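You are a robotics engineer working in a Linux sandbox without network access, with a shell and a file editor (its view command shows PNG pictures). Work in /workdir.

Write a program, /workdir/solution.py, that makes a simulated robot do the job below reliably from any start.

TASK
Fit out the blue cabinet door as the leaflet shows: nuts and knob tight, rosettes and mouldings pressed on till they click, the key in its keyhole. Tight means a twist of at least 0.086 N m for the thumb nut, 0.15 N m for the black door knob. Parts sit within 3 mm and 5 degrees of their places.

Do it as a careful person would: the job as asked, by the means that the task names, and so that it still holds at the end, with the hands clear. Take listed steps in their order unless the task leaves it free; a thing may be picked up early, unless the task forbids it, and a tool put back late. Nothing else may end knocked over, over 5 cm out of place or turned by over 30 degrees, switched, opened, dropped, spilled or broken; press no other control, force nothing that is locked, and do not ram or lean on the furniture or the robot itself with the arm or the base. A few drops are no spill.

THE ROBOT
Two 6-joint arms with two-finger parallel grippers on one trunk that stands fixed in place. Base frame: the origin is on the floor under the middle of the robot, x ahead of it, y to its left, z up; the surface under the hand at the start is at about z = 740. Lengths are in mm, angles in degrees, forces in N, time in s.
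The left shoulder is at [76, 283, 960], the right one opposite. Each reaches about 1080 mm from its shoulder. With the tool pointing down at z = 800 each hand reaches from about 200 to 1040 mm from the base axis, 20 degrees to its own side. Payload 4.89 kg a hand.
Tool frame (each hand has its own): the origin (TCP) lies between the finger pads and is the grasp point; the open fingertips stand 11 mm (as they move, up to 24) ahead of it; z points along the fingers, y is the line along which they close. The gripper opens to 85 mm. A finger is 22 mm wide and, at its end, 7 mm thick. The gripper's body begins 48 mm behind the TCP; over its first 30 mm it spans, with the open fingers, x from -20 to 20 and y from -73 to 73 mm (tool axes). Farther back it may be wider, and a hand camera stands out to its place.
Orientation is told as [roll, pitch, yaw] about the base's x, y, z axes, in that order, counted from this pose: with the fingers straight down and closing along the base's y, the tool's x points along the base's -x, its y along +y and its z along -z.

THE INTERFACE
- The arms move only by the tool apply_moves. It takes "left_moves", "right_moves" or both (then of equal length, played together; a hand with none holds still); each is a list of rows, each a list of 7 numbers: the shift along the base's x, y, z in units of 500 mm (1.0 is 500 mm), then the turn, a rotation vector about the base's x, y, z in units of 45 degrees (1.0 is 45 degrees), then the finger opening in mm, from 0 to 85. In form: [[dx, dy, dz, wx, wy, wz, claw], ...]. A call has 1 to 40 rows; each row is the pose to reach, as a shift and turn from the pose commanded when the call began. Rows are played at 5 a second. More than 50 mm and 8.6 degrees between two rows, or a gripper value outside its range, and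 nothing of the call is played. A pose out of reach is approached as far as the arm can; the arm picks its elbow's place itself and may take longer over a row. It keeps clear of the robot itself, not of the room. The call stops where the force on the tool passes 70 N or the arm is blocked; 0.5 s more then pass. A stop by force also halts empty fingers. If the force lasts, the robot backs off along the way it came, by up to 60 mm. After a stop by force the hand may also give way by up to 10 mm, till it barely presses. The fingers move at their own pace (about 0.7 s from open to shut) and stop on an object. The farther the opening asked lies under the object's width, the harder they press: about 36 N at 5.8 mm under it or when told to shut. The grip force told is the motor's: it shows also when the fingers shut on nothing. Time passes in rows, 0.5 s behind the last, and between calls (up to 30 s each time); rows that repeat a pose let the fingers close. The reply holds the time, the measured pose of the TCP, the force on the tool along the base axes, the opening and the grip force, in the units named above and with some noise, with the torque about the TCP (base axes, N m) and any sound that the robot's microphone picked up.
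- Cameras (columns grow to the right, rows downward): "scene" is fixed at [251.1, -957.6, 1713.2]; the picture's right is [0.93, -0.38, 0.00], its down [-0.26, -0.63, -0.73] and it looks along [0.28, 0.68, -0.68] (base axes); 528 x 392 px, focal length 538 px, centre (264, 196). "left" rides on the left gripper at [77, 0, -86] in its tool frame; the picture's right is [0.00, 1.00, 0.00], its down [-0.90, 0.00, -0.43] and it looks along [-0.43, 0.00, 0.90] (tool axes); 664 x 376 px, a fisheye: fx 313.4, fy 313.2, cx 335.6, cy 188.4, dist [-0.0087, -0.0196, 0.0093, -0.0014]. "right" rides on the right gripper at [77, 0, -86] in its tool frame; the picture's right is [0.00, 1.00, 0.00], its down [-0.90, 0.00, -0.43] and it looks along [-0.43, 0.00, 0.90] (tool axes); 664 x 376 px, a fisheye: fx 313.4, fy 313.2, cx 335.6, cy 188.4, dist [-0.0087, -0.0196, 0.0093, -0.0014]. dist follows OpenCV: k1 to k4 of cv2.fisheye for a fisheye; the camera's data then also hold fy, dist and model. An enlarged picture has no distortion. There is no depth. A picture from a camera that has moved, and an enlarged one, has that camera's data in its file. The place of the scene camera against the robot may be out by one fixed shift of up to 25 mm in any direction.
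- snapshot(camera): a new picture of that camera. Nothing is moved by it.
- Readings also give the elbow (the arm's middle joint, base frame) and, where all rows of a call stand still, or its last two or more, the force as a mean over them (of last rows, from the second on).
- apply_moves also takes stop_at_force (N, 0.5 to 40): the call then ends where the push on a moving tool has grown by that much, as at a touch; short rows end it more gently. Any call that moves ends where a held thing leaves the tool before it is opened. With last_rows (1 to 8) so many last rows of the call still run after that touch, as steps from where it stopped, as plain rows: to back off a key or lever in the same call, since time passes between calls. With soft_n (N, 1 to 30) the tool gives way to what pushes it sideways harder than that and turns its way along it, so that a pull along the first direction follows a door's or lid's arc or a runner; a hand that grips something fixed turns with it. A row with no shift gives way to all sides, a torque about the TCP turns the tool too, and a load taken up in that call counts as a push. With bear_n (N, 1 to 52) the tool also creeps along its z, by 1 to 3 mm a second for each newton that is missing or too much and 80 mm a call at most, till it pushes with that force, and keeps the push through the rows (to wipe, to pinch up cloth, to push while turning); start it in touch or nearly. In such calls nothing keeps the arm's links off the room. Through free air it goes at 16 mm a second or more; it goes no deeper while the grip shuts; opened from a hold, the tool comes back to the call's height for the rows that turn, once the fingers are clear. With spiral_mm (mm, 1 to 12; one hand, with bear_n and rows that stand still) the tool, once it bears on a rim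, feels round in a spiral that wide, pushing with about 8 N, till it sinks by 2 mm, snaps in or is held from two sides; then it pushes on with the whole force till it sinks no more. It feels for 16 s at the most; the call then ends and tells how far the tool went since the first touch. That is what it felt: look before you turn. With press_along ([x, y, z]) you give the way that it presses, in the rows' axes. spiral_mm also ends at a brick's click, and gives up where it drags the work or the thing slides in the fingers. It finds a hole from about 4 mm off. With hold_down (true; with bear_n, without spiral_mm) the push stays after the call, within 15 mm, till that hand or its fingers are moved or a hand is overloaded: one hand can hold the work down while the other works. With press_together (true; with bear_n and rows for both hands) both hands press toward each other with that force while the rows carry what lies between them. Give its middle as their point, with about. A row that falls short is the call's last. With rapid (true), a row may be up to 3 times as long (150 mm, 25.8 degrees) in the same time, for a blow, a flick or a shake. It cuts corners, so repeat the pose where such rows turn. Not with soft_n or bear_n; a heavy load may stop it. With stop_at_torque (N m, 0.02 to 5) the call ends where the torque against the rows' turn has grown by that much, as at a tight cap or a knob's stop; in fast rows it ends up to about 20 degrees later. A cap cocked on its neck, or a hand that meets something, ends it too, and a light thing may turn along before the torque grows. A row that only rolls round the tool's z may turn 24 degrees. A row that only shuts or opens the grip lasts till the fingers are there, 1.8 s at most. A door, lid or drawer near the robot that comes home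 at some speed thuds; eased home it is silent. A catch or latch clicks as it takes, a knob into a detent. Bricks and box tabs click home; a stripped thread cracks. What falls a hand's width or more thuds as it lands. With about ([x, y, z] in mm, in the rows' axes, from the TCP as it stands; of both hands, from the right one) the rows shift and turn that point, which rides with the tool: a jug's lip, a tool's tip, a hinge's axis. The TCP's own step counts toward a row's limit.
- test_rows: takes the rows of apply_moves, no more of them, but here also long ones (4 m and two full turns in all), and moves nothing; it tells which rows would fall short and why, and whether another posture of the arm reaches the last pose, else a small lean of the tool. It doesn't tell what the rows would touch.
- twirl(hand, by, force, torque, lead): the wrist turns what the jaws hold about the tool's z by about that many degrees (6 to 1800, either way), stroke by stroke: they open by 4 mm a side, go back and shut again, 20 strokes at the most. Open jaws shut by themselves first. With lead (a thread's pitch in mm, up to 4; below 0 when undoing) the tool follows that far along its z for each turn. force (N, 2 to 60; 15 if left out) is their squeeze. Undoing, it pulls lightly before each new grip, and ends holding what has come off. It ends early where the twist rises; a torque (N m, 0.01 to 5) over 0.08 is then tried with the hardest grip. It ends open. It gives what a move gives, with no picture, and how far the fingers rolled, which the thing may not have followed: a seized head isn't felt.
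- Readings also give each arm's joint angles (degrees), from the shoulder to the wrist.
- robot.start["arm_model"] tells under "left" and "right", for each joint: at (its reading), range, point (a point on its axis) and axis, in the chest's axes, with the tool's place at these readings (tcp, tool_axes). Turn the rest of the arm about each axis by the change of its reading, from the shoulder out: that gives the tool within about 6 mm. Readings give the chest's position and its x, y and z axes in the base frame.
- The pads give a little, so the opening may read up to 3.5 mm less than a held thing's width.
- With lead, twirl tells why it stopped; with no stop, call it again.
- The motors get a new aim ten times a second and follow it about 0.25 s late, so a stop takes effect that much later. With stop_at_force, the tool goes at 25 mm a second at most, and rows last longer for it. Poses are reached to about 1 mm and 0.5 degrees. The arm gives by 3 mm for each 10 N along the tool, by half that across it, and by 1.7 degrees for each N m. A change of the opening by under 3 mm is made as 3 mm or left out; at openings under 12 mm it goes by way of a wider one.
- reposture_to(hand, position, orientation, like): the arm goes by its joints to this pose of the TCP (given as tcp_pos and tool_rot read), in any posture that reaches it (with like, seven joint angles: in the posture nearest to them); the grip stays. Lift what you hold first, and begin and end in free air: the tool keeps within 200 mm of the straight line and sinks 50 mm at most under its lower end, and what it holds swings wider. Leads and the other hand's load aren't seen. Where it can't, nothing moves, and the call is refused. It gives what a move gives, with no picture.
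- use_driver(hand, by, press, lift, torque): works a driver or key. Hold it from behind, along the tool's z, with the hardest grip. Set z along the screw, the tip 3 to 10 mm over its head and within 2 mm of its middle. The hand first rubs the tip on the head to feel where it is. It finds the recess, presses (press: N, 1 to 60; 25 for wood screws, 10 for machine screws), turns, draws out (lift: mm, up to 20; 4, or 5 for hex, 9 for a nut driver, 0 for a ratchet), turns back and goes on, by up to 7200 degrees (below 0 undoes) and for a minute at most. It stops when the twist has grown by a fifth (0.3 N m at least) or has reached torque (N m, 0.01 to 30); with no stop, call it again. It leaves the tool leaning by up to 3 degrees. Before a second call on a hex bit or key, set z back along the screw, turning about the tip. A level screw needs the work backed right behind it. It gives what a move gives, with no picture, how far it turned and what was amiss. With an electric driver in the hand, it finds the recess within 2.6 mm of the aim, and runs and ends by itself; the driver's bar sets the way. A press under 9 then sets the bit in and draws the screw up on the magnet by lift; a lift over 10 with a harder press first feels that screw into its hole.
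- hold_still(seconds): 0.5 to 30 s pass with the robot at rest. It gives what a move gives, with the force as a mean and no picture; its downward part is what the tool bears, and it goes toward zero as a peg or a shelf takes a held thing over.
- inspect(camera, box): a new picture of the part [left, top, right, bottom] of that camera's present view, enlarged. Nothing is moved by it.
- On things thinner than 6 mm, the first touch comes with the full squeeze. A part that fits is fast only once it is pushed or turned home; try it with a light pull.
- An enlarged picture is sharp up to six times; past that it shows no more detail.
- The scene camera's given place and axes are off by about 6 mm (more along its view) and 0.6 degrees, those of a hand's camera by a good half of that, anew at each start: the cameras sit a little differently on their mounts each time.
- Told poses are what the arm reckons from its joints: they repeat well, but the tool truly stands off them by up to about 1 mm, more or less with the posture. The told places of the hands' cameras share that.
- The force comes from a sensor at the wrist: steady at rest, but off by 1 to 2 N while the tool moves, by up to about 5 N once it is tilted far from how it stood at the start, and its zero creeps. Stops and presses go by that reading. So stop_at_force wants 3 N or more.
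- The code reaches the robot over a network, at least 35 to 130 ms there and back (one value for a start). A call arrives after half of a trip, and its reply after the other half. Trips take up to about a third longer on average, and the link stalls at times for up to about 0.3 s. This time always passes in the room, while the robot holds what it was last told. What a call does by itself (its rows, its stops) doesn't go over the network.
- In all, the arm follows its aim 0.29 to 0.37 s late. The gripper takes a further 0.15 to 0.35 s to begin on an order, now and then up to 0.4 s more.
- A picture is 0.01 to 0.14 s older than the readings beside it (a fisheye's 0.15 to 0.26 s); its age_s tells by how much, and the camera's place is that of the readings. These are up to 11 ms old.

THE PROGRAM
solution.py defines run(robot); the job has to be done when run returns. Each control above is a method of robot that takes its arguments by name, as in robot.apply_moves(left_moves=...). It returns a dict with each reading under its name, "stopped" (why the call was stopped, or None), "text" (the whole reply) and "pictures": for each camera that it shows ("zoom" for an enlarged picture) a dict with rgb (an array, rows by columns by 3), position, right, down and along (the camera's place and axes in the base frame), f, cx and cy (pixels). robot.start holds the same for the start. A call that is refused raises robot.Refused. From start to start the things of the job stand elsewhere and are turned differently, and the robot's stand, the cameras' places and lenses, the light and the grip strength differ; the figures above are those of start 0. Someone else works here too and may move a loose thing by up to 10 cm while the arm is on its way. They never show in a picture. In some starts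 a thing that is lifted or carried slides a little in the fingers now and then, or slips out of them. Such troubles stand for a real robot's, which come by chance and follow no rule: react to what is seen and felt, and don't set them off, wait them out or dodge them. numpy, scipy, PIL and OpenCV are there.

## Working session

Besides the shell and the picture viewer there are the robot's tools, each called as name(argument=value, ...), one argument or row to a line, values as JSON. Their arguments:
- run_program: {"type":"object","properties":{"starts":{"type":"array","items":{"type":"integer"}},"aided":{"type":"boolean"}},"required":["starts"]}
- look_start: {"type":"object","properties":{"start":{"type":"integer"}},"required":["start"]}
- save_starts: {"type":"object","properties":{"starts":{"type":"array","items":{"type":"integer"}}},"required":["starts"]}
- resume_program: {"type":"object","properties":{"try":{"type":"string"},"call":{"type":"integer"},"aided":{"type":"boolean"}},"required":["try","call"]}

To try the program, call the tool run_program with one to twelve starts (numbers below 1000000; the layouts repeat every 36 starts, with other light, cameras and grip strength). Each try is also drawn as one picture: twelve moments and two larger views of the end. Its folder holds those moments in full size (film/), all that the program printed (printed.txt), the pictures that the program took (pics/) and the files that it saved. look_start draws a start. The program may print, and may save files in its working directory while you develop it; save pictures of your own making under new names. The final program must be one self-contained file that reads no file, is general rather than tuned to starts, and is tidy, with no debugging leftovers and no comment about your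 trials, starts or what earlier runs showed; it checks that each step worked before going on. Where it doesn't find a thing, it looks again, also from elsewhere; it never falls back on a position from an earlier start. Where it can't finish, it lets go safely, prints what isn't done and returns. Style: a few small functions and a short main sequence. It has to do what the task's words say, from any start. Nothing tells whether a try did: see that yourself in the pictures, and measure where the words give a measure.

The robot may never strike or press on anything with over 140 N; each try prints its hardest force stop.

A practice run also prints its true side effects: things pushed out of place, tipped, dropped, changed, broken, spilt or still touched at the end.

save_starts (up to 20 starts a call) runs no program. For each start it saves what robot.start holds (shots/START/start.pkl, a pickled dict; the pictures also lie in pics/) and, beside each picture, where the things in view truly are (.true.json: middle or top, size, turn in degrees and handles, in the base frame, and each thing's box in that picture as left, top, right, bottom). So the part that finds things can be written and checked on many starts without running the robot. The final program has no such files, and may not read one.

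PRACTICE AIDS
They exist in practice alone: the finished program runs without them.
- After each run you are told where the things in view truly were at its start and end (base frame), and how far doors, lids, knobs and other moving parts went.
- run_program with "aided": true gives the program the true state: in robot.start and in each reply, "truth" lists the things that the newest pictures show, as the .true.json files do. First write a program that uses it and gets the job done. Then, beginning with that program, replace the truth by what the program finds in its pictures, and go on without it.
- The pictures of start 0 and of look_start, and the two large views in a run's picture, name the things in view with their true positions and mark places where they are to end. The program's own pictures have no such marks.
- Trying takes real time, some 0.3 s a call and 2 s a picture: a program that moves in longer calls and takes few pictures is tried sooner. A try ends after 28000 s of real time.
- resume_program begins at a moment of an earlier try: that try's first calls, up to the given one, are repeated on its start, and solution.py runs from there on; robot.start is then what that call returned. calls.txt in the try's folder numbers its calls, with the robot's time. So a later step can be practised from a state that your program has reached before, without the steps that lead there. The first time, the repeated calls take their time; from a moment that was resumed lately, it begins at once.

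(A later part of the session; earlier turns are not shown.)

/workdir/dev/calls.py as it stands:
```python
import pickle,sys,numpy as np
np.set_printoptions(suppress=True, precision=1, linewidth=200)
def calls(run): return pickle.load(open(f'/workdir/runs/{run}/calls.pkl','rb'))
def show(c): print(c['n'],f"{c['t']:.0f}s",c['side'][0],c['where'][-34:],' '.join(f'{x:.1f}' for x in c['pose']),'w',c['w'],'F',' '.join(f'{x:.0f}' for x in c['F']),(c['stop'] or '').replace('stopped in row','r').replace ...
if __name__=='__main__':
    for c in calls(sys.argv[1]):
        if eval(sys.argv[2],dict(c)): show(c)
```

run_program(
  starts=[1,2,3,4,5,6,7,8,9,10,13,16],
  aided=true,
)

```text
start 1: the program ran to its end; ended at 986 s after 614 calls; force stops 0; side effects: none; picture: runs/016_start1/film.png
truly, at the start (base frame, mm): brass hinge middle [951.0, 257.0, 746.0], turned 61.0 degrees; brass hinge middle [567.0, 311.0, 746.0], turned 21.0 degrees; knob backplate middle [875.0, 108.0, 744.0], turned 86.0 degrees; stencilled panel middle [587.0, -307.0, 749.0], turned -94.0 degrees; cabinet key middle [826.0, 308.0, 777.0], turned -64.0 degrees; thumb nut middle [689.0, 261.0, 750.0], turned -34.0 degrees; thumb nut middle [796.0, 219.0, 750.0], turned -23.0 degrees; thumb nut middle [736.0, 413.0, 750.0], turned 124.0 degrees; thumb nut middle [777.0, 119.0, 750.0], turned -3.0 degrees; black door knob middle [514.0, -10.0, 756.0], turned -81.0 degrees; carved rosette middle [658.0, 412.0, 748.0], turned -113.0 degrees; carved rosette middle [655.0, 180.0, 748.0], turned 22.0 degrees; carved rosette middle [923.0, 412.0, 748.0], turned -101.0 degrees; carved rosette middle [671.0, 332.0, 748.0], turned 66.0 degrees; long moulding middle [736.0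, -317.0, 746.0], turned -77.0 degrees; long moulding middle [819.0, -372.0, 746.0], turned -95.0 degrees
truly, at the end (base frame, mm): brass hinge middle [824.0, -126.0, 778.0], turned -89.0 degrees; brass hinge middle [824.0, 45.0, 778.0], turned -90.0 degrees; knob backplate middle [624.0, -41.0, 776.0], turned 72.0 degrees; stencilled panel middle [719.0, -40.0, 776.0], turned -90.0 degrees; cabinet key middle [826.0, 308.0, 777.0], turned -64.0 degrees; thumb nut middle [817.0, -103.0, 790.0], turned -33.0 degrees; thumb nut middle [817.0, 23.0, 790.0], turned -23.0 degrees; thumb nut middle [817.0, -147.0, 790.0], turned 169.0 degrees; thumb nut middle [817.0, 67.0, 790.0], turned 86.0 degrees; black door knob middle [624.0, -40.0, 803.0], turned -80.0 degrees; carved rosette middle [784.0, -142.0, 780.0], turned -113.0 degrees; carved rosette middle [784.0, 62.0, 780.0], turned 27.0 degrees; carved rosette middle [656.0, -142.0, 780.0], turned -105.0 degrees; carved rosette middle [656.0, 62.0, 780.0], turned 18.0 degrees; long moulding middle [784.0, -40.0, 779.0], turned 90.0 degrees; long moulding middle [656.0, -40.0, 780.0], turned -90.0 degrees
[102 152s] the fingers missed the hinge
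[474 741s] the short moulding did not click
[522 827s] the short moulding did not click
[542 856s] LOST no short moulding
[548 864s] LOST no short moulding
[586 942s] the long moulding did not click
[606 973s] LOST no long moulding
[612 981s] LOST no key
[614 986s] fitted 18

start 2: the program ran to its end; ended at 851 s after 557 calls; force stops 0; side effects: none; picture: runs/016_start2/film.png
truly, at the start (base frame, mm): brass hinge middle [495.0, 49.0, 746.0], turned -28.0 degrees; brass hinge middle [658.0, 447.0, 746.0], turned -154.0 degrees; knob backplate middle [624.0, 227.0, 744.0], turned 178.0 degrees; stencilled panel middle [497.0, -241.0, 749.0], turned 107.0 degrees; cabinet key middle [817.0, 327.0, 777.0], turned -66.0 degrees; thumb nut middle [434.0, 305.0, 750.0], turned 83.0 degrees; thumb nut middle [479.0, 124.0, 750.0], turned 42.0 degrees; thumb nut middle [565.0, 217.0, 750.0], turned -74.0 degrees; thumb nut middle [793.0, 183.0, 750.0], turned -55.0 degrees; black door knob middle [512.0, 281.0, 756.0], turned -25.0 degrees; carved rosette middle [708.0, 185.0, 748.0], turned 115.0 degrees; carved rosette middle [660.0, 362.0, 748.0], turned 19.0 degrees; carved rosette middle [800.0, 35.0, 748.0], turned -121.0 degrees; carved rosette middle [747.0, 334.0, 748.0], turned 139.0 degrees; long moulding middle [713.0, -395.0, 746.0], turned -92.0 degrees; long moulding middle [761.0, -339.0, 746.0], turned -98.0 degrees
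truly, at the end (base frame, mm): brass hinge middle [774.0, 45.0, 778.0], turned -90.0 degrees; brass hinge middle [774.0, -125.0, 778.0], turned -90.0 degrees; knob backplate middle [573.0, -40.0, 776.0], turned 177.0 degrees; stencilled panel middle [670.0, -40.0, 776.0], turned 90.0 degrees; cabinet key middle [574.0, -100.0, 785.0], turned -90.0 degrees; thumb nut middle [767.0, -103.0, 790.0], turned 83.0 degrees; thumb nut middle [767.0, 23.0, 790.0], turned 41.0 degrees; thumb nut middle [767.0, 67.0, 790.0], turned -75.0 degrees; thumb nut middle [767.0, -147.0, 790.0], turned -56.0 degrees; black door knob middle [574.0, -40.0, 803.0], turned -25.0 degrees; carved rosette middle [734.0, 62.0, 780.0], turned 116.0 degrees; carved rosette middle [606.0, 62.0, 780.0], turned -26.0 degrees; carved rosette middle [734.0, -142.0, 780.0], turned -121.0 degrees; carved rosette middle [606.0, -142.0, 780.0], turned -174.0 degrees; long moulding middle [606.0, -40.0, 780.0], turned -90.0 degrees; long moulding middle [734.0, -40.0, 779.0], turned -90.0 degrees
[510 785s] the long moulding did not click
[530 810s] LOST no long moulding
[557 851s] fitted 18

start 3: the program ran to its end; ended at 1076 s after 667 calls; force stops 0; side effects: none; picture: runs/016_start3/film.png
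truly, at the start (base frame, mm): brass hinge middle [686.0, 268.0, 746.0], turned 163.0 degrees; brass hinge middle [503.0, 337.0, 746.0], turned 141.0 degrees; knob backplate middle [948.0, 319.0, 744.0], turned -111.0 degrees; stencilled panel middle [562.0, -307.0, 749.0], turned 74.0 degrees; cabinet key middle [876.0, 323.0, 777.0], turned -106.0 degrees; thumb nut middle [783.0, 171.0, 750.0], turned 169.0 degrees; thumb nut middle [910.0, 2.0, 750.0], turned 77.0 degrees; thumb nut middle [627.0, 424.0, 750.0], turned 81.0 degrees; thumb nut middle [757.0, 276.0, 750.0], turned -168.0 degrees; black door knob middle [880.0, 207.0, 756.0], turned 135.0 degrees; carved rosette middle [757.0, 13.0, 748.0], turned 111.0 degrees; carved rosette middle [778.0, -51.0, 748.0], turned -136.0 degrees; carved rosette middle [801.0, 368.0, 748.0], turned 175.0 degrees; carved rosette middle [843.0, 467.0, 748.0], turned -15.0 degrees; long moulding middle [797.0, -334.0, 746.0], turned -103.0 degrees; long moulding middle [918.0, -443.0, 746.0], turned 98.0 degrees
truly, at the end (base frame, mm): brass hinge middle [874.0, 44.0, 778.0], turned -90.0 degrees; brass hinge middle [874.0, -126.0, 778.0], turned -90.0 degrees; knob backplate middle [675.0, -40.0, 776.0], turned -110.0 degrees; stencilled panel middle [770.0, -40.0, 776.0], turned 90.0 degrees; cabinet key middle [674.0, -100.0, 785.0], turned -90.0 degrees; thumb nut middle [867.0, -147.0, 790.0], turned 123.0 degrees; thumb nut middle [867.0, 23.0, 790.0], turned 77.0 degrees; thumb nut middle [867.0, -103.0, 790.0], turned 127.0 degrees; thumb nut middle [867.0, 67.0, 790.0], turned -168.0 degrees; black door knob middle [674.0, -40.0, 803.0], turned 135.0 degrees; carved rosette middle [706.0, 62.0, 780.0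], turned 110.0 degrees; carved rosette middle [834.0, -142.0, 780.0], turned -137.0 degrees; carved rosette middle [834.0, 62.0, 780.0], turned 165.0 degrees; carved rosette middle [706.0, -142.0, 780.0], turned -15.0 degrees; long moulding middle [834.0, -40.0, 779.0], turned -90.0 degrees; long moulding middle [706.0, -40.0, 780.0], turned -90.0 degrees
[525 834s] the fingers missed the short moulding
[553 883s] the fingers missed the short moulding
[581 930s] the fingers missed the short moulding
[589 944s] LOST 3 troubles
[628 1018s] the long moulding did not click
[640 1034s] LOST no long moulding
[667 1076s] fitted 18

start 4: the program ran to its end; ended at 907 s after 561 calls; force stops 0; side effects: none; picture: runs/016_start4/film.png
truly, at the start (base frame, mm): brass hinge middle [634.0, 299.0, 746.0], turned -17.0 degrees; brass hinge middle [730.0, 474.0, 746.0], turned 0.0 degrees; knob backplate middle [771.0, 155.0, 744.0], turned -6.0 degrees; stencilled panel middle [479.0, -316.0, 749.0], turned 99.0 degrees; cabinet key middle [804.0, 353.0, 777.0], turned -95.0 degrees; thumb nut middle [654.0, -51.0, 750.0], turned -155.0 degrees; thumb nut middle [633.0, 484.0, 750.0], turned 137.0 degrees; thumb nut middle [622.0, 141.0, 750.0], turned -38.0 degrees; thumb nut middle [750.0, 379.0, 750.0], turned 4.0 degrees; black door knob middle [1023.0, 304.0, 756.0], turned -34.0 degrees; carved rosette middle [506.0, 118.0, 748.0], turned 33.0 degrees; carved rosette middle [605.0, 201.0, 748.0], turned 22.0 degrees; carved rosette middle [1008.0, 216.0, 748.0], turned 82.0 degrees; carved rosette middle [836.0, 150.0, 748.0], turned -68.0 degrees; long moulding middle [639.0, -388.0, 746.0], turned -100.0 degrees; long moulding middle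 [719.0, -382.0, 746.0], turned -89.0 degrees
truly, at the end (base frame, mm): brass hinge middle [774.0, 45.0, 778.0], turned -90.0 degrees; brass hinge middle [773.0, -125.0, 778.0], turned -91.0 degrees; knob backplate middle [573.0, -40.0, 776.0], turned -36.0 degrees; stencilled panel middle [670.0, -40.0, 776.0], turned 90.0 degrees; cabinet key middle [576.0, -123.0, 780.0], turned 94.0 degrees; thumb nut middle [767.0, 23.0, 790.0], turned -154.0 degrees; thumb nut middle [767.0, -147.0, 790.0], turned 91.0 degrees; thumb nut middle [767.0, -103.0, 790.0], turned -38.0 degrees; thumb nut middle [767.0, 67.0, 790.0], turned 5.0 degrees; black door knob middle [1023.0, 304.0, 756.0], turned -34.0 degrees; carved rosette middle [734.0, -142.0, 780.0], turned 32.0 degrees; carved rosette middle [734.0, 62.0, 780.0], turned 22.0 degrees; carved rosette middle [606.0, -142.0, 780.0], turned 169.0 degrees; carved rosette middle [606.0, 62.0, 780.0], turned -112.0 degrees; long moulding middle [606.0, -40.0, 780.0], turned -90.0 degrees; long moulding middle [734.0, -40.0, 779.0], turned 90.0 degrees
[305 476s] LOST no knob
[515 822s] the long moulding did not click
[535 851s] LOST no long moulding
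[561 907s] fitted 18

start 5: the program ran to its end; ended at 1032 s after 627 calls; force stops 0; side effects: none; picture: runs/016_start5/film.png
truly, at the start (base frame, mm): brass hinge middle [557.0, 9.0, 746.0], turned -172.0 degrees; brass hinge middle [764.0, 464.0, 746.0], turned -106.0 degrees; knob backplate middle [577.0, 116.0, 744.0], turned 151.0 degrees; stencilled panel middle [466.0, -220.0, 749.0], turned -153.0 degrees; cabinet key middle [844.0, 280.0, 777.0], turned -65.0 degrees; thumb nut middle [454.0, 335.0, 750.0], turned -162.0 degrees; thumb nut middle [685.0, 212.0, 750.0], turned -53.0 degrees; thumb nut middle [717.0, 34.0, 750.0], turned 28.0 degrees; thumb nut middle [493.0, 178.0, 750.0], turned -113.0 degrees; black door knob middle [717.0, -77.0, 756.0], turned -168.0 degrees; carved rosette middle [979.0, 356.0, 748.0], turned 63.0 degrees; carved rosette middle [803.0, 134.0, 748.0], turned -95.0 degrees; carved rosette middle [895.0, 383.0, 748.0], turned 99.0 degrees; carved rosette middle [740.0, 346.0, 748.0], turned -59.0 degrees; long moulding middle [700.0, -351.0, 746.0], turned -80.0 degrees; long moulding middle [1033.0, -366.0, 746.0], turned -110.0 degrees
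truly, at the end (base frame, mm): brass hinge middle [823.0, 45.0, 778.0], turned -90.0 degrees; brass hinge middle [824.0, -125.0, 778.0], turned -91.0 degrees; knob backplate middle [624.0, -39.0, 776.0], turned 151.0 degrees; stencilled panel middle [720.0, -39.0, 776.0], turned -90.0 degrees; cabinet key middle [624.0, -100.0, 785.0], turned -90.0 degrees; thumb nut middle [817.0, -147.0, 790.0], turned -164.0 degrees; thumb nut middle [817.0, 67.0, 790.0], turned -55.0 degrees; thumb nut middle [817.0, -103.0, 790.0], turned 119.0 degrees; thumb nut middle [817.0, 23.0, 790.0], turned -113.0 degrees; black door knob middle [624.0, -40.0, 803.0], turned -168.0 degrees; carved rosette middle [656.0, -142.0, 780.0], turned 108.0 degrees; carved rosette middle [784.0, -142.0, 780.0], turned -7.0 degrees; carved rosette middle [656.0, 62.0, 780.0], turned 60.0 degrees; carved rosette middle [784.0, 62.0, 780.0], turned -60.0 degrees; long moulding middle [784.0, -40.0, 779.0], turned 90.0 degrees; long moulding middle [656.0, -40.0, 780.0], turned 90.0 degrees
[84 132s] the fingers missed the hinge
[160 260s] the left arm was stopped in row 4 (left hand): the held thing left the tool; the commanded pose is now the measured one
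[482 776s] the right arm was stopped in row 4 (right hand): the held thing left the tool; the commanded pose is now the measured one
[587 969s] the long moulding did not click
[600 990s] LOST no long moulding
[627 1032s] fitted 18

start 6: the program ran to its end; ended at 774 s after 495 calls; force stops 0; side effects: none; picture: runs/016_start6/film.png
truly, at the start (base frame, mm): brass hinge middle [467.0, 374.0, 746.0], turned -167.0 degrees; brass hinge middle [835.0, 456.0, 746.0], turned -52.0 degrees; knob backplate middle [570.0, 291.0, 744.0], turned -105.0 degrees; stencilled panel middle [380.0, -119.0, 749.0], turned 51.0 degrees; cabinet key middle [650.0, 430.0, 777.0], turned -109.0 degrees; thumb nut middle [411.0, 97.0, 750.0], turned 128.0 degrees; thumb nut middle [594.0, 533.0, 750.0], turned -54.0 degrees; thumb nut middle [378.0, 225.0, 750.0], turned -171.0 degrees; thumb nut middle [370.0, 139.0, 750.0], turned -18.0 degrees; black door knob middle [743.0, 333.0, 756.0], turned 165.0 degrees; carved rosette middle [755.0, -29.0, 748.0], turned 116.0 degrees; carved rosette middle [398.0, 489.0, 748.0], turned -170.0 degrees; carved rosette middle [760.0, 399.0, 748.0], turned 19.0 degrees; carved rosette middle [669.0, 280.0, 748.0], turned -36.0 degrees; long moulding middle [625.0, -211.0, 746.0], turned -65.0 degrees; long moulding middle [887.0, -308.0, 746.0], turned 64.0 degrees
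truly, at the end (base frame, mm): brass hinge middle [723.0, 145.0, 778.0], turned -90.0 degrees; brass hinge middle [724.0, -25.0, 778.0], turned -90.0 degrees; knob backplate middle [524.0, 60.0, 776.0], turned -105.0 degrees; stencilled panel middle [620.0, 59.0, 776.0], turned 90.0 degrees; cabinet key middle [473.0, -1.0, 743.0], turned 5.0 degrees; thumb nut middle [717.0, 167.0, 790.0], turned 127.0 degrees; thumb nut middle [717.0, -47.0, 790.0], turned -54.0 degrees; thumb nut middle [717.0, -3.0, 790.0], turned -171.0 degrees; thumb nut middle [717.0, 123.0, 790.0], turned -17.0 degrees; black door knob middle [524.0, 60.0, 803.0], turned 165.0 degrees; carved rosette middle [684.0, 162.0, 780.0], turned 116.0 degrees; carved rosette middle [556.0, -42.0, 780.0], turned -122.0 degrees; carved rosette middle [556.0, 162.0, 780.0], turned -27.0 degrees; carved rosette middle [684.0, -42.0, 780.0], turned -31.0 degrees; long moulding middle [684.0, 60.0, 779.0], turned 90.0 degrees; long moulding middle [556.0, 60.0, 780.0], turned 90.0 degrees
[450 690s] the long moulding did not click
[470 718s] LOST no long moulding
[495 774s] fitted 18

start 7: the program ran to its end; ended at 950 s after 583 calls; force stops 0; side effects: none; picture: runs/016_start7/film.png
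truly, at the start (base frame, mm): brass hinge middle [645.0, 207.0, 746.0], turned -85.0 degrees; brass hinge middle [641.0, 502.0, 746.0], turned 33.0 degrees; knob backplate middle [433.0, 55.0, 744.0], turned 49.0 degrees; stencilled panel middle [619.0, -351.0, 749.0], turned -91.0 degrees; cabinet key middle [717.0, 290.0, 777.0], turned -80.0 degrees; thumb nut middle [449.0, 382.0, 750.0], turned -61.0 degrees; thumb nut middle [437.0, -111.0, 750.0], turned -171.0 degrees; thumb nut middle [589.0, 187.0, 750.0], turned -48.0 degrees; thumb nut middle [727.0, 198.0, 750.0], turned 36.0 degrees; black door knob middle [465.0, 264.0, 756.0], turned 146.0 degrees; carved rosette middle [781.0, 168.0, 748.0], turned -82.0 degrees; carved rosette middle [508.0, 139.0, 748.0], turned 79.0 degrees; carved rosette middle [683.0, 393.0, 748.0], turned 29.0 degrees; carved rosette middle [586.0, 396.0, 748.0], turned -178.0 degrees; long moulding middle [397.0, -263.0, 746.0], turned 69.0 degrees; long moulding middle [783.0, -393.0, 746.0], turned 180.0 degrees
truly, at the end (base frame, mm): brass hinge middle [724.0, 45.0, 778.0], turned -90.0 degrees; brass hinge middle [723.0, -125.0, 778.0], turned -90.0 degrees; knob backplate middle [524.0, -39.0, 776.0], turned 50.0 degrees; stencilled panel middle [620.0, -40.0, 776.0], turned -90.0 degrees; cabinet key middle [524.0, -101.0, 785.0], turned -90.0 degrees; thumb nut middle [717.0, -147.0, 790.0], turned -60.0 degrees; thumb nut middle [717.0, 23.0, 790.0], turned -170.0 degrees; thumb nut middle [717.0, 67.0, 790.0], turned -48.0 degrees; thumb nut middle [717.0, -103.0, 790.0], turned 36.0 degrees; black door knob middle [524.0, -40.0, 803.0], turned 146.0 degrees; carved rosette middle [684.0, 62.0, 780.0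], turned -76.0 degrees; carved rosette middle [556.0, -142.0, 780.0], turned -172.0 degrees; carved rosette middle [556.0, 62.0, 780.0], turned -17.0 degrees; carved rosette middle [684.0, -142.0, 780.0], turned -178.0 degrees; long moulding middle [556.0, -40.0, 780.0], turned -90.0 degrees; long moulding middle [684.0, -40.0, 779.0], turned -90.0 degrees
[398 612s] the right arm was stopped in row 5 (right hand): the force on the tool changed by as much as was asked; the commanded pose now lie
[441 697s] the fingers missed the short moulding
[509 808s] LOST no short moulding
[549 882s] the long moulding did not click
[556 894s] LOST no long moulding can be reached
[583 950s] fitted 18

start 8: the program ran to its end; ended at 913 s after 570 calls; force stops 0; side effects: none; picture: runs/016_start8/film.png
truly, at the start (base frame, mm): brass hinge middle [958.0, 337.0, 746.0], turned 23.0 degrees; brass hinge middle [683.0, 186.0, 746.0], turned 156.0 degrees; knob backplate middle [789.0, 205.0, 744.0], turned 83.0 degrees; stencilled panel middle [592.0, -228.0, 749.0], turned 122.0 degrees; cabinet key middle [735.0, 289.0, 777.0], turned -119.0 degrees; thumb nut middle [618.0, 81.0, 750.0], turned -110.0 degrees; thumb nut middle [539.0, 74.0, 750.0], turned 131.0 degrees; thumb nut middle [1056.0, 310.0, 750.0], turned 94.0 degrees; thumb nut middle [580.0, 287.0, 750.0], turned 6.0 degrees; black door knob middle [513.0, 290.0, 756.0], turned 90.0 degrees; carved rosette middle [935.0, 185.0, 748.0], turned -130.0 degrees; carved rosette middle [687.0, 366.0, 748.0], turned 177.0 degrees; carved rosette middle [713.0, 414.0, 748.0], turned 67.0 degrees; carved rosette middle [859.0, 284.0, 748.0], turned 166.0 degrees; long moulding middle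 [914.0, 44.0, 746.0], turned 77.0 degrees; long moulding middle [810.0, -323.0, 746.0], turned 104.0 degrees
truly, at the end (base frame, mm): brass hinge middle [873.0, 45.0, 778.0], turned -90.0 degrees; brass hinge middle [874.0, -125.0, 778.0], turned -90.0 degrees; knob backplate middle [675.0, -40.0, 776.0], turned 83.0 degrees; stencilled panel middle [770.0, -40.0, 776.0], turned 90.0 degrees; cabinet key middle [674.0, -101.0, 785.0], turned -89.0 degrees; thumb nut middle [867.0, 23.0, 790.0], turned -110.0 degrees; thumb nut middle [867.0, -103.0, 790.0], turned 130.0 degrees; thumb nut middle [867.0, -147.0, 790.0], turned 94.0 degrees; thumb nut middle [867.0, 67.0, 790.0], turned 7.0 degrees; black door knob middle [674.0, -40.0, 803.0], turned 97.0 degrees; carved rosette middle [706.0, -142.0, 780.0], turned -78.0 degrees; carved rosette middle [834.0, 62.0, 780.0], turned 174.0 degrees; carved rosette middle [834.0, -142.0, 780.0], turned 22.0 degrees; carved rosette middle [706.0, 62.0, 780.0], turned 121.0 degrees; long moulding middle [834.0, -40.0, 779.0], turned -90.0 degrees; long moulding middle [706.0, -40.0, 780.0], turned -90.0 degrees
[268 418s] the fingers missed the knob
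[471 737s] LOST no short moulding
[508 801s] the long moulding did not click
[531 853s] the long moulding did not click
[543 870s] LOST no long moulding
[570 913s] fitted 18

start 9: the program ran to its end; ended at 820 s after 521 calls; force stops 0; side effects: none; picture: runs/016_start9/film.png
truly, at the start (base frame, mm): brass hinge middle [704.0, 245.0, 746.0], turned 2.0 degrees; brass hinge middle [785.0, 173.0, 746.0], turned -12.0 degrees; knob backplate middle [408.0, 289.0, 744.0], turned -28.0 degrees; stencilled panel middle [648.0, -335.0, 749.0], turned -97.0 degrees; cabinet key middle [831.0, 286.0, 777.0], turned -79.0 degrees; thumb nut middle [906.0, 347.0, 750.0], turned 5.0 degrees; thumb nut middle [394.0, 102.0, 750.0], turned -43.0 degrees; thumb nut middle [616.0, 220.0, 750.0], turned -169.0 degrees; thumb nut middle [678.0, 435.0, 750.0], turned 83.0 degrees; black door knob middle [857.0, 456.0, 756.0], turned 125.0 degrees; carved rosette middle [505.0, 65.0, 748.0], turned -61.0 degrees; carved rosette middle [814.0, 34.0, 748.0], turned 83.0 degrees; carved rosette middle [524.0, 300.0, 748.0], turned -101.0 degrees; carved rosette middle [649.0, 175.0, 748.0], turned -165.0 degrees; long moulding middle [835.0, -317.0, 746.0], turned 178.0 degrees; long moulding middle [454.0, -351.0, 746.0], turned 111.0 degrees
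truly, at the end (base frame, mm): brass hinge middle [774.0, 45.0, 778.0], turned -90.0 degrees; brass hinge middle [774.0, -124.0, 778.0], turned -90.0 degrees; knob backplate middle [574.0, -40.0, 776.0], turned -29.0 degrees; stencilled panel middle [670.0, -40.0, 776.0], turned -90.0 degrees; cabinet key middle [574.0, -101.0, 785.0], turned -89.0 degrees; thumb nut middle [767.0, -103.0, 790.0], turned 5.0 degrees; thumb nut middle [767.0, 23.0, 790.0], turned -43.0 degrees; thumb nut middle [767.0, 67.0, 790.0], turned -169.0 degrees; thumb nut middle [767.0, -147.0, 790.0], turned 127.0 degrees; black door knob middle [574.0, -40.0, 803.0], turned 80.0 degrees; carved rosette middle [734.0, -142.0, 780.0], turned -61.0 degrees; carved rosette middle [734.0, 62.0, 780.0], turned 80.0 degrees; carved rosette middle [606.0, 62.0, 780.0], turned -148.0 degrees; carved rosette middle [606.0, -142.0, 780.0], turned -75.0 degrees; long moulding middle [734.0, -40.0, 779.0], turned -90.0 degrees; long moulding middle [606.0, -40.0, 780.0], turned -90.0 degrees
[481 746s] the long moulding did not click
[493 760s] LOST no long moulding
[521 820s] fitted 18

start 10: the program ran to its end; ended at 787 s after 489 calls; force stops 0; side effects: none; picture: runs/016_start10/film.png
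truly, at the start (base frame, mm): brass hinge middle [379.0, 310.0, 746.0], turned 153.0 degrees; brass hinge middle [762.0, 480.0, 746.0], turned -107.0 degrees; knob backplate middle [643.0, 283.0, 744.0], turned 47.0 degrees; stencilled panel middle [399.0, -211.0, 749.0], turned -108.0 degrees; cabinet key middle [700.0, 376.0, 777.0], turned -82.0 degrees; thumb nut middle [549.0, 315.0, 750.0], turned 127.0 degrees; thumb nut middle [482.0, 387.0, 750.0], turned -124.0 degrees; thumb nut middle [708.0, 232.0, 750.0], turned -156.0 degrees; thumb nut middle [529.0, 472.0, 750.0], turned 68.0 degrees; black door knob middle [436.0, 22.0, 756.0], turned 30.0 degrees; carved rosette middle [719.0, -176.0, 748.0], turned -106.0 degrees; carved rosette middle [779.0, 240.0, 748.0], turned -141.0 degrees; carved rosette middle [923.0, 359.0, 748.0], turned 178.0 degrees; carved rosette middle [553.0, 209.0, 748.0], turned -136.0 degrees; long moulding middle [573.0, -308.0, 746.0], turned -77.0 degrees; long moulding middle [628.0, -339.0, 746.0], turned -91.0 degrees
truly, at the end (base frame, mm): brass hinge middle [724.0, 94.0, 778.0], turned -90.0 degrees; brass hinge middle [724.0, -76.0, 778.0], turned -90.0 degrees; knob backplate middle [524.0, 10.0, 776.0], turned 46.0 degrees; stencilled panel middle [621.0, 11.0, 776.0], turned -90.0 degrees; cabinet key middle [524.0, -49.0, 785.0], turned -90.0 degrees; thumb nut middle [717.0, 73.0, 790.0], turned 127.0 degrees; thumb nut middle [717.0, -97.0, 790.0], turned -124.0 degrees; thumb nut middle [717.0, 117.0, 790.0], turned -156.0 degrees; thumb nut middle [717.0, -53.0, 790.0], turned 68.0 degrees; black door knob middle [524.0, 10.0, 803.0], turned 30.0 degrees; carved rosette middle [556.0, -92.0, 780.0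], turned -121.0 degrees; carved rosette middle [684.0, -92.0, 780.0], turned -151.0 degrees; carved rosette middle [556.0, 112.0, 780.0], turned 132.0 degrees; carved rosette middle [684.0, 112.0, 780.0], turned -140.0 degrees; long moulding middle [684.0, 10.0, 779.0], turned -90.0 degrees; long moulding middle [556.0, 10.0, 780.0], turned 90.0 degrees
[450 729s] the long moulding did not click
[462 746s] LOST no long moulding
[489 787s] fitted 18

start 13: the program ran to its end; ended at 848 s after 516 calls; force stops 0; side effects: none; picture: runs/016_start13/film.png
truly, at the start (base frame, mm): brass hinge middle [562.0, 18.0, 746.0], turned -74.0 degrees; brass hinge middle [520.0, 297.0, 746.0], turned -84.0 degrees; knob backplate middle [631.0, 198.0, 744.0], turned 31.0 degrees; stencilled panel middle [528.0, -263.0, 749.0], turned -53.0 degrees; cabinet key middle [795.0, 294.0, 777.0], turned -94.0 degrees; thumb nut middle [634.0, 336.0, 750.0], turned -152.0 degrees; thumb nut middle [903.0, 455.0, 750.0], turned 6.0 degrees; thumb nut middle [584.0, 253.0, 750.0], turned 100.0 degrees; thumb nut middle [572.0, 109.0, 750.0], turned 117.0 degrees; black door knob middle [866.0, -48.0, 756.0], turned -125.0 degrees; carved rosette middle [857.0, 21.0, 748.0], turned -10.0 degrees; carved rosette middle [839.0, 198.0, 748.0], turned 178.0 degrees; carved rosette middle [717.0, 395.0, 748.0], turned -32.0 degrees; carved rosette middle [936.0, 393.0, 748.0], turned 174.0 degrees; long moulding middle [924.0, -389.0, 746.0], turned -114.0 degrees; long moulding middle [725.0, -267.0, 746.0], turned -104.0 degrees
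truly, at the end (base frame, mm): brass hinge middle [824.0, -75.0, 778.0], turned -90.0 degrees; brass hinge middle [824.0, 96.0, 778.0], turned -90.0 degrees; knob backplate middle [623.0, 11.0, 776.0], turned 91.0 degrees; stencilled panel middle [719.0, 9.0, 776.0], turned -90.0 degrees; cabinet key middle [624.0, -49.0, 785.0], turned -90.0 degrees; thumb nut middle [817.0, -53.0, 790.0], turned -151.0 degrees; thumb nut middle [817.0, -97.0, 790.0], turned 7.0 degrees; thumb nut middle [817.0, 117.0, 790.0], turned 100.0 degrees; thumb nut middle [817.0, 73.0, 790.0], turned 119.0 degrees; black door knob middle [624.0, 10.0, 803.0], turned -125.0 degrees; carved rosette middle [656.0, -92.0, 780.0], turned 52.0 degrees; carved rosette middle [784.0, -92.0, 780.0], turned 149.0 degrees; carved rosette middle [784.0, 112.0, 780.0], turned -31.0 degrees; carved rosette middle [656.0, 112.0, 780.0], turned 122.0 degrees; long moulding middle [656.0, 10.0, 780.0], turned -90.0 degrees; long moulding middle [784.0, 10.0, 779.0], turned 90.0 degrees
[468 759s] the long moulding did not click
[488 790s] LOST no long moulding
[516 848s] fitted 18

start 16: the program ran to its end; ended at 840 s after 530 calls; force stops 0; side effects: none; picture: runs/016_start16/film.png
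truly, at the start (base frame, mm): brass hinge middle [715.0, 334.0, 746.0], turned -13.0 degrees; brass hinge middle [713.0, 537.0, 746.0], turned 157.0 degrees; knob backplate middle [943.0, 305.0, 744.0], turned -32.0 degrees; stencilled panel middle [612.0, -330.0, 749.0], turned 161.0 degrees; cabinet key middle [784.0, 419.0, 777.0], turned -113.0 degrees; thumb nut middle [495.0, 162.0, 750.0], turned -167.0 degrees; thumb nut middle [550.0, 134.0, 750.0], turned -135.0 degrees; thumb nut middle [678.0, 198.0, 750.0], turned 165.0 degrees; thumb nut middle [982.0, 480.0, 750.0], turned 155.0 degrees; black door knob middle [856.0, 229.0, 756.0], turned -42.0 degrees; carved rosette middle [821.0, 294.0, 748.0], turned -65.0 degrees; carved rosette middle [962.0, 417.0, 748.0], turned -160.0 degrees; carved rosette middle [796.0, 233.0, 748.0], turned 86.0 degrees; long moulding middle [793.0, -358.0, 746.0], turned 97.0 degrees; long moulding middle [892.0, -300.0, 746.0], turned -111.0 degrees; short moulding middle [906.0, -129.0, 746.0], turned -178.0 degrees
truly, at the end (base frame, mm): brass hinge middle [874.0, 96.0, 778.0], turned -90.0 degrees; brass hinge middle [873.0, -76.0, 778.0], turned -90.0 degrees; knob backplate middle [673.0, 11.0, 776.0], turned -32.0 degrees; stencilled panel middle [770.0, 10.0, 776.0], turned 90.0 degrees; cabinet key middle [674.0, -50.0, 785.0], turned -89.0 degrees; thumb nut middle [867.0, 73.0, 790.0], turned -167.0 degrees; thumb nut middle [867.0, -53.0, 790.0], turned -135.0 degrees; thumb nut middle [867.0, 117.0, 790.0], turned 165.0 degrees; thumb nut middle [867.0, -97.0, 790.0], turned 110.0 degrees; black door knob middle [674.0, 10.0, 803.0], turned -41.0 degrees; carved rosette middle [834.0, 112.0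, 780.0], turned -65.0 degrees; carved rosette middle [706.0, -92.0, 780.0], turned -114.0 degrees; carved rosette middle [706.0, 112.0, 780.0], turned 26.0 degrees; carved rosette middle [834.0, -92.0, 780.0], turned -3.0 degrees; long moulding middle [706.0, 10.0, 780.0], turned -90.0 degrees; long moulding middle [834.0, 10.0, 779.0], turned -90.0 degrees
[423 663s] the short moulding did not click
[446 699s] LOST no short moulding
[452 707s] LOST no short moulding
[491 782s] the long moulding did not click
[503 799s] LOST no long moulding
[530 840s] fitted 18
```

```bash
cd /workdir; for s in 1 2 3 4 5 6 7 8 9 10 13 16; do echo == $s; python dev/calls.py 016_start$s "plan and 'mould' in plan[0] and 'install' in where and ('press' in where or ('lower' in where and stop))" | sed 's/it sank and bears again, or is held from two sides/SANK/; s/fit\/fit\/install\///; s/it\/install\///; s/the right tool went since the first touch://; s/(right hand)//' | cut -c1-200; done
```

```text
== 1
473 734s r lower 755.3 61.6 803.4 0.1 -0.2 0.0 w 18.0 F 1 0 0 r 7 : TOUCH 
474 741s r press_home/stay 756.5 62.3 798.1 0.0 0.4 0.2 w 18.0 F -0 -1 2 r 5 : SANK [' [1.0, 0.7, -0.7]']
521 810s r lower 719.8 61.6 812.4 -0.3 0.0 -0.1 w 18.0 F 0 -1 1 r 3 : TOUCH 
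522 827s r press_home/stay 719.9 60.3 811.8 0.3 -0.1 2.7 w 18.0 F 0 3 8  [' [0.4, -1.4, -0.3]']
564 891s r lower 783.6 -40.4 799.6 -0.1 -0.1 90.0 w 18.0 F 1 0 1 r 11 : TOUCH 
565 900s r press_home/stay 783.7 -39.5 797.8 -0.3 0.8 89.8 w 18.0 F 1 1 1 r 5 : SANK [' [0.1, 0.8, -1.5]', 'heard: snap']
585 925s r lower 655.4 13.7 799.4 0.0 -0.1 90.2 w 18.0 F 0 -0 1 r 11 : TOUCH 
586 942s r press_home/stay 656.5 13.5 797.3 0.6 -1.7 89.9 w 18.0 F -2 -1 5 r 5 : SANK [' [1.1, 0.2, -2.0]']
== 2
424 641s r lower 670.5 61.3 800.3 0.0 0.1 0.1 w 17.9 F 1 0 1 r 9 : TOUCH 
425 648s r press_home/stay 671.2 61.1 796.7 0.9 0.4 -0.1 w 17.9 F 1 0 1 r 5 : SANK [' [0.7, -0.6, -2.0]', 'heard: snap']
466 707s l lower 671.0 -141.9 799.4 -0.1 0.1 0.1 w 17.9 F 0 -0 1 r 11 (left hand): TOUCH 
467 714s l press_home/stay 670.3 -142.3 797.4 0.6 -1.1 -0.1 w 17.9 F -1 -1 2 r 5 (left hand): SANK ['the left tool went since the first touch: [-0.7, -0.5, -2.0]', 'heard: snap']
488 743s r lower 734.4 -40.5 799.9 0.2 -0.1 89.8 w 17.9 F -0 1 0 r 11 : TOUCH 
489 751s r press_home/stay 733.5 -40.5 796.3 -0.4 -0.8 89.9 w 17.9 F -0 -0 4 r 5 : SANK [' [-0.6, -0.1, -3.3]', 'heard: snap']
509 776s r lower 605.8 14.1 802.9 0.0 0.1 89.8 w 17.9 F 0 0 -0 r 7 : TOUCH 
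510 785s r press_home/stay 605.1 14.9 798.1 -0.7 -0.1 90.5 w 17.9 F -1 0 2 r 5 : SANK [' [-1.0, 0.6, -0.6]']
== 3
497 782s r lower 770.2 61.4 798.5 -0.2 -0.1 -0.1 w 18.0 F 0 -0 1 r 11 : TOUCH 
498 788s r press_home/stay 770.2 61.2 796.2 1.1 -0.4 -0.5 w 18.0 F -0 -0 3 r 5 : SANK [' [-0.4, -0.7, -1.8]', 'heard: snap']
604 966s r lower 834.2 -40.1 799.3 -0.2 -0.1 90.0 w 18.0 F 0 -0 1 r 11 : TOUCH 
605 974s r press_home/stay 833.8 -39.8 795.6 -1.0 -0.4 90.0 w 18.0 F -0 -0 5 r 5 : SANK [' [-0.4, 0.3, -3.5]', 'heard: snap']
627 1010s r lower 705.9 -93.6 798.7 -0.1 0.0 89.7 w 18.0 F 0 -0 1 r 11 : TOUCH 
628 1018s r press_home/stay 706.6 -94.2 796.5 0.4 0.2 90.5 w 18.0 F -1 -0 4 r 5 : SANK [' [0.6, -0.7, -2.0]']
== 4
450 710s r lower 669.8 63.0 803.7 0.3 0.0 0.0 w 18.0 F -0 -1 0 r 7 : TOUCH 
451 714s r press_home/stay 669.0 62.0 797.9 -0.2 -0.1 0.0 w 18.0 F -1 -1 2 r 5 : SANK [' [-0.9, -0.7, -5.9]', 'heard: snap']
471 741s r lower 670.2 -141.6 798.7 0.1 -0.1 0.0 w 18.0 F -1 -1 0 r 10 : TOUCH 
472 748s r press_home/stay 669.8 -142.3 797.2 0.9 0.0 0.0 w 18.0 F -1 -0 2 r 5 : SANK [' [-0.2, -0.6, -1.3]', 'heard: snap']
493 778s r lower 734.3 -40.0 807.4 0.0 -0.5 89.8 w 18.0 F -0 -0 0 r 5 : TOUCH 
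494 782s r press_home/stay 733.8 -40.7 797.2 0.0 1.2 89.7 w 18.0 F -1 -1 4 r 5 : SANK [' [-0.5, -0.8, -10.3]', 'heard: snap']
514 810s r lower 605.8 14.2 799.9 -0.2 0.1 90.2 w 18.0 F -0 -0 1 r 11 : TOUCH 
515 822s r press_home/stay 605.8 14.4 797.2 0.9 -1.1 90.4 w 18.0 F -1 -1 3 r 5 : SANK [' [0.1, -0.4, -2.0]']
== 5
468 751s r lower 720.2 61.6 799.6 -0.2 0.2 -0.1 w 18.2 F 0 -0 0 r 11 : TOUCH 
469 758s r press_home/stay 720.4 61.2 797.0 1.3 -0.3 0.0 w 18.2 F 1 1 0 r 5 : SANK [' [0.3, -0.7, -2.3]', 'heard: snap']
503 808s r lower 719.6 -142.1 803.7 0.1 0.0 -0.2 w 18.2 F 0 -1 0 r 8 : TOUCH 
504 816s r press_home/stay 720.6 -142.3 796.8 0.1 0.6 0.1 w 18.2 F 0 -1 0 r 5 : SANK [' [1.0, -0.3, -2.6]', 'heard: snap']
525 847s r lower 783.5 -40.6 803.7 0.2 0.1 90.0 w 18.2 F 0 -1 -0 r 7 : TOUCH 
526 854s r press_home/stay 784.0 -41.4 796.6 -0.3 -1.0 89.7 w 18.2 F -4 -0 3 r 5 : SANK [' [0.2, -0.9, -2.2]', 'heard: snap']
586 956s l lower 655.9 -94.0 803.6 0.1 0.4 -90.3 w 18.2 F -1 1 1 r 7 (left hand): TOUCH 
587 969s l press_home/stay 655.2 -93.1 796.4 -0.6 -0.4 -90.6 w 18.2 F -1 1 3 r 5 (left hand): SANK ['the left tool went since the first touch: [-0.4, 0.7, -2.7]']
== 6
380 559s r lower 619.9 161.0 803.4 0.0 0.1 -0.3 w 18.0 F 0 1 0 r 7 : TOUCH 
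381 567s r press_home/stay 619.3 161.5 797.1 -0.8 -1.1 0.0 w 18.0 F -0 2 1 r 5 : SANK [' [-0.5, 0.7, -2.2]', 'heard: snap']
402 599s l lower 620.6 -42.0 799.1 -0.1 -0.4 0.1 w 18.0 F 0 0 1 r 11 (left hand): TOUCH 
403 606s l press_home/stay 620.3 -41.6 796.7 0.0 -0.9 0.1 w 18.0 F 1 0 1 r 5 (left hand): SANK ['the left tool went since the first touch: [-0.3, 0.3, -2.2]', 'heard: snap']
424 638s r lower 684.3 58.1 808.2 0.0 0.6 89.9 w 18.0 F -0 -0 2 r 5 : TOUCH 
425 642s r press_home/stay 684.0 59.5 796.7 0.0 -1.5 90.0 w 18.0 F -1 -0 5 r 5 : SANK [' [-0.3, 1.6, -11.4]', 'heard: snap']
449 674s r lower 556.6 130.1 799.1 0.0 0.1 90.0 w 18.0 F -0 0 2 r 12 : TOUCH 
450 690s r press_home/stay 556.7 130.8 797.2 0.6 1.3 89.6 w 18.0 F -0 -0 4 r 5 : SANK [' [0.1, 0.5, -1.7]']
== 7
496 783s l lower 620.3 62.2 799.9 -0.3 -0.1 0.0 w 18.1 F -0 0 2 r 11 (left hand): TOUCH 
497 791s l press_home/stay 621.0 61.8 796.2 0.3 0.2 0.2 w 18.1 F -1 -0 4 r 5 (left hand): SANK ['the left tool went since the first touch: [0.6, -0.4, -3.4]', 'heard: snap']
526 836s r lower 684.2 -38.8 799.2 -0.1 -0.1 90.0 w 18.1 F 0 -1 1 r 11 : TOUCH 
527 843s r press_home/stay 683.6 -39.3 797.5 -0.6 -0.9 90.2 w 18.1 F 0 -0 1 r 5 : SANK [' [-0.5, -0.7, -1.8]', 'heard: snap']
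548 876s l lower 556.4 -93.7 805.6 0.1 0.2 -90.3 w 18.1 F 0 0 2 r 7 (left hand): TOUCH 
549 882s l press_home/stay 556.4 -95.1 796.6 -0.7 -0.2 -90.0 w 18.1 F -1 1 4 r 5 (left hand): SANK ['the left tool went since the first touch: [0.0, -1.4, -8.8]']
== 8
458 713s l lower 769.7 62.1 799.5 0.0 0.2 0.1 w 18.2 F 0 -1 2 r 12 (left hand): TOUCH 
459 720s l press_home/stay 769.2 61.8 798.3 0.3 -0.8 -0.1 w 18.2 F 0 -1 3 r 5 (left hand): SANK ['the left tool went since the first touch: [-0.6, -0.4, -1.2]', 'heard: snap']
486 759s r lower 834.0 -39.3 804.6 -0.1 -0.1 89.8 w 18.2 F -1 -1 1 r 6 : TOUCH 
487 766s r press_home/stay 833.9 -39.9 796.1 -0.1 -0.5 90.0 w 18.2 F -4 -2 4 r 5 : SANK [' [-0.1, -0.6, -3.5]', 'heard: snap']
507 799s r lower 706.2 -93.9 803.8 -0.1 0.0 89.9 w 18.2 F -1 -2 1 r 7 : TOUCH 
508 801s r press_home/stay 706.2 -93.8 799.2 0.2 0.5 90.3 w 18.2 F -2 -1 4 r 5 : SANK [' [0.0, 0.1, -4.6]']
530 836s r lower 705.1 -92.3 812.1 0.0 -0.1 90.0 w 18.2 F -1 -0 2 r 3 : TOUCH 
531 853s r press_home/stay 708.9 -89.2 812.1 0.0 -0.1 92.3 w 18.2 F -4 1 7  [' [3.3, 3.2, -0.1]']
== 9
417 636s r lower 671.7 61.6 804.0 0.1 0.1 0.0 w 18.1 F -1 -0 0 r 7 : TOUCH 
418 643s r press_home/stay 672.1 61.8 798.2 -0.3 -0.3 -0.1 w 18.1 F -1 0 3 r 5 : SANK [' [0.2, 0.0, -1.6]', 'heard: snap']
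438 670s r lower 671.4 -142.5 798.8 -0.1 0.2 -0.1 w 18.1 F -1 0 0 r 11 : TOUCH 
439 677s r press_home/stay 670.7 -142.2 797.4 0.3 -0.7 -0.1 w 18.1 F -1 -0 3 r 5 : SANK [' [-0.7, 0.1, -1.2]', 'heard: snap']
459 703s r lower 735.1 -40.4 803.7 0.1 -0.3 89.8 w 18.1 F -0 1 1 r 7 : TOUCH 
460 707s r press_home/stay 734.3 -39.6 797.5 0.0 -0.2 89.8 w 18.1 F -0 1 2 r 5 : SANK [' [-0.5, 0.6, -5.9]', 'heard: snap']
480 738s r lower 606.8 -93.7 803.8 -0.2 0.0 90.2 w 18.1 F -1 0 0 r 7 : TOUCH 
481 746s r press_home/stay 606.0 -94.1 799.4 0.3 0.0 89.8 w 18.1 F -1 0 2 r 5 : SANK [' [-0.5, -0.5, -0.1]']
== 10
383 602s l lower 620.0 111.1 799.0 0.0 0.0 0.2 w 18.0 F 1 1 2 r 12 (left hand): TOUCH 
384 611s l press_home/stay 619.9 111.7 796.8 0.1 -1.0 -0.1 w 18.0 F 0 0 2 r 5 (left hand): SANK ['the left tool went since the first touch: [-0.2, 0.4, -2.0]', 'heard: snap']
405 641s r lower 620.3 -91.7 799.2 -0.1 -0.1 0.3 w 18.0 F -0 0 1 r 11 : TOUCH 
406 648s r press_home/stay 620.1 -92.1 796.5 0.9 -0.1 0.1 w 18.0 F 2 1 0 r 5 : SANK [' [-0.3, -0.6, -2.6]', 'heard: snap']
426 678s r lower 684.4 10.2 799.5 0.0 0.0 -89.8 w 18.0 F -0 0 1 r 12 : TOUCH 
427 685s r press_home/stay 684.0 10.1 797.1 0.5 -0.4 -89.8 w 18.0 F 1 2 2 r 5 : SANK [' [-0.4, 0.0, -2.2]', 'heard: snap']
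449 721s r lower 555.8 -44.2 799.3 0.0 0.1 -90.2 w 18.0 F -0 1 1 r 11 : TOUCH 
450 729s r press_home/stay 556.1 -44.8 797.5 0.2 0.7 -90.0 w 18.0 F -0 1 1 r 5 : SANK [' [0.0, -0.8, -1.6]']
== 13
404 642s r lower 719.7 111.8 799.6 0.0 -0.1 0.2 w 18.0 F -0 0 1 r 11 : TOUCH 
405 650s r press_home/stay 719.9 112.7 796.0 -1.1 -0.4 0.5 w 18.0 F -2 -1 3 r 5 : SANK [' [0.3, 0.7, -3.5]', 'heard: snap']
425 677s r lower 720.3 -92.3 807.9 0.1 0.0 0.2 w 18.0 F -1 -0 2 r 7 : TOUCH 
426 682s r press_home/stay 719.2 -91.6 795.9 -0.1 1.9 0.1 w 18.0 F -1 -0 3 r 5 : SANK [' [-1.0, 0.3, -11.5]', 'heard: snap']
446 711s r lower 783.9 9.7 807.3 -0.1 -0.4 -89.8 w 18.0 F 0 0 2 r 6 : TOUCH 
447 714s r press_home/stay 783.5 10.4 795.9 -0.1 1.3 -90.0 w 18.0 F -3 1 3 r 5 : SANK [' [-0.4, 0.7, -11.4]', 'heard: snap']
467 744s r lower 655.8 81.9 803.6 0.1 0.0 89.8 w 18.0 F 0 1 0 r 7 : TOUCH 
468 759s r press_home/stay 654.8 83.3 796.8 0.1 2.6 90.5 w 18.0 F 0 0 1 r 5 : SANK [' [-1.1, 1.4, -2.1]']
== 16
422 653s r lower 733.6 112.4 800.2 -0.1 -0.5 -0.1 w 17.9 F 1 0 1 r 11 : TOUCH 
423 663s r press_home/stay 733.8 112.7 796.4 -0.2 -0.4 -0.6 w 17.9 F 0 -0 2 r 5 : SANK [' [0.1, 0.2, -3.3]']
467 730s r lower 834.0 10.7 800.1 0.2 0.1 89.7 w 17.9 F 0 -0 1 r 11 : TOUCH 
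468 742s r press_home/stay 834.3 10.6 796.2 0.4 0.5 90.0 w 17.9 F 1 0 3 r 5 : SANK [' [-0.1, -0.1, -3.4]', 'heard: snap']
490 775s r lower 705.8 -44.5 799.4 0.1 0.0 89.7 w 17.9 F 1 -0 2 r 11 : TOUCH 
491 782s r press_home/stay 705.6 -44.5 798.6 0.5 0.0 89.5 w 17.9 F 0 1 2 r 5 : SANK [' [-0.3, -0.2, -0.5]']
```

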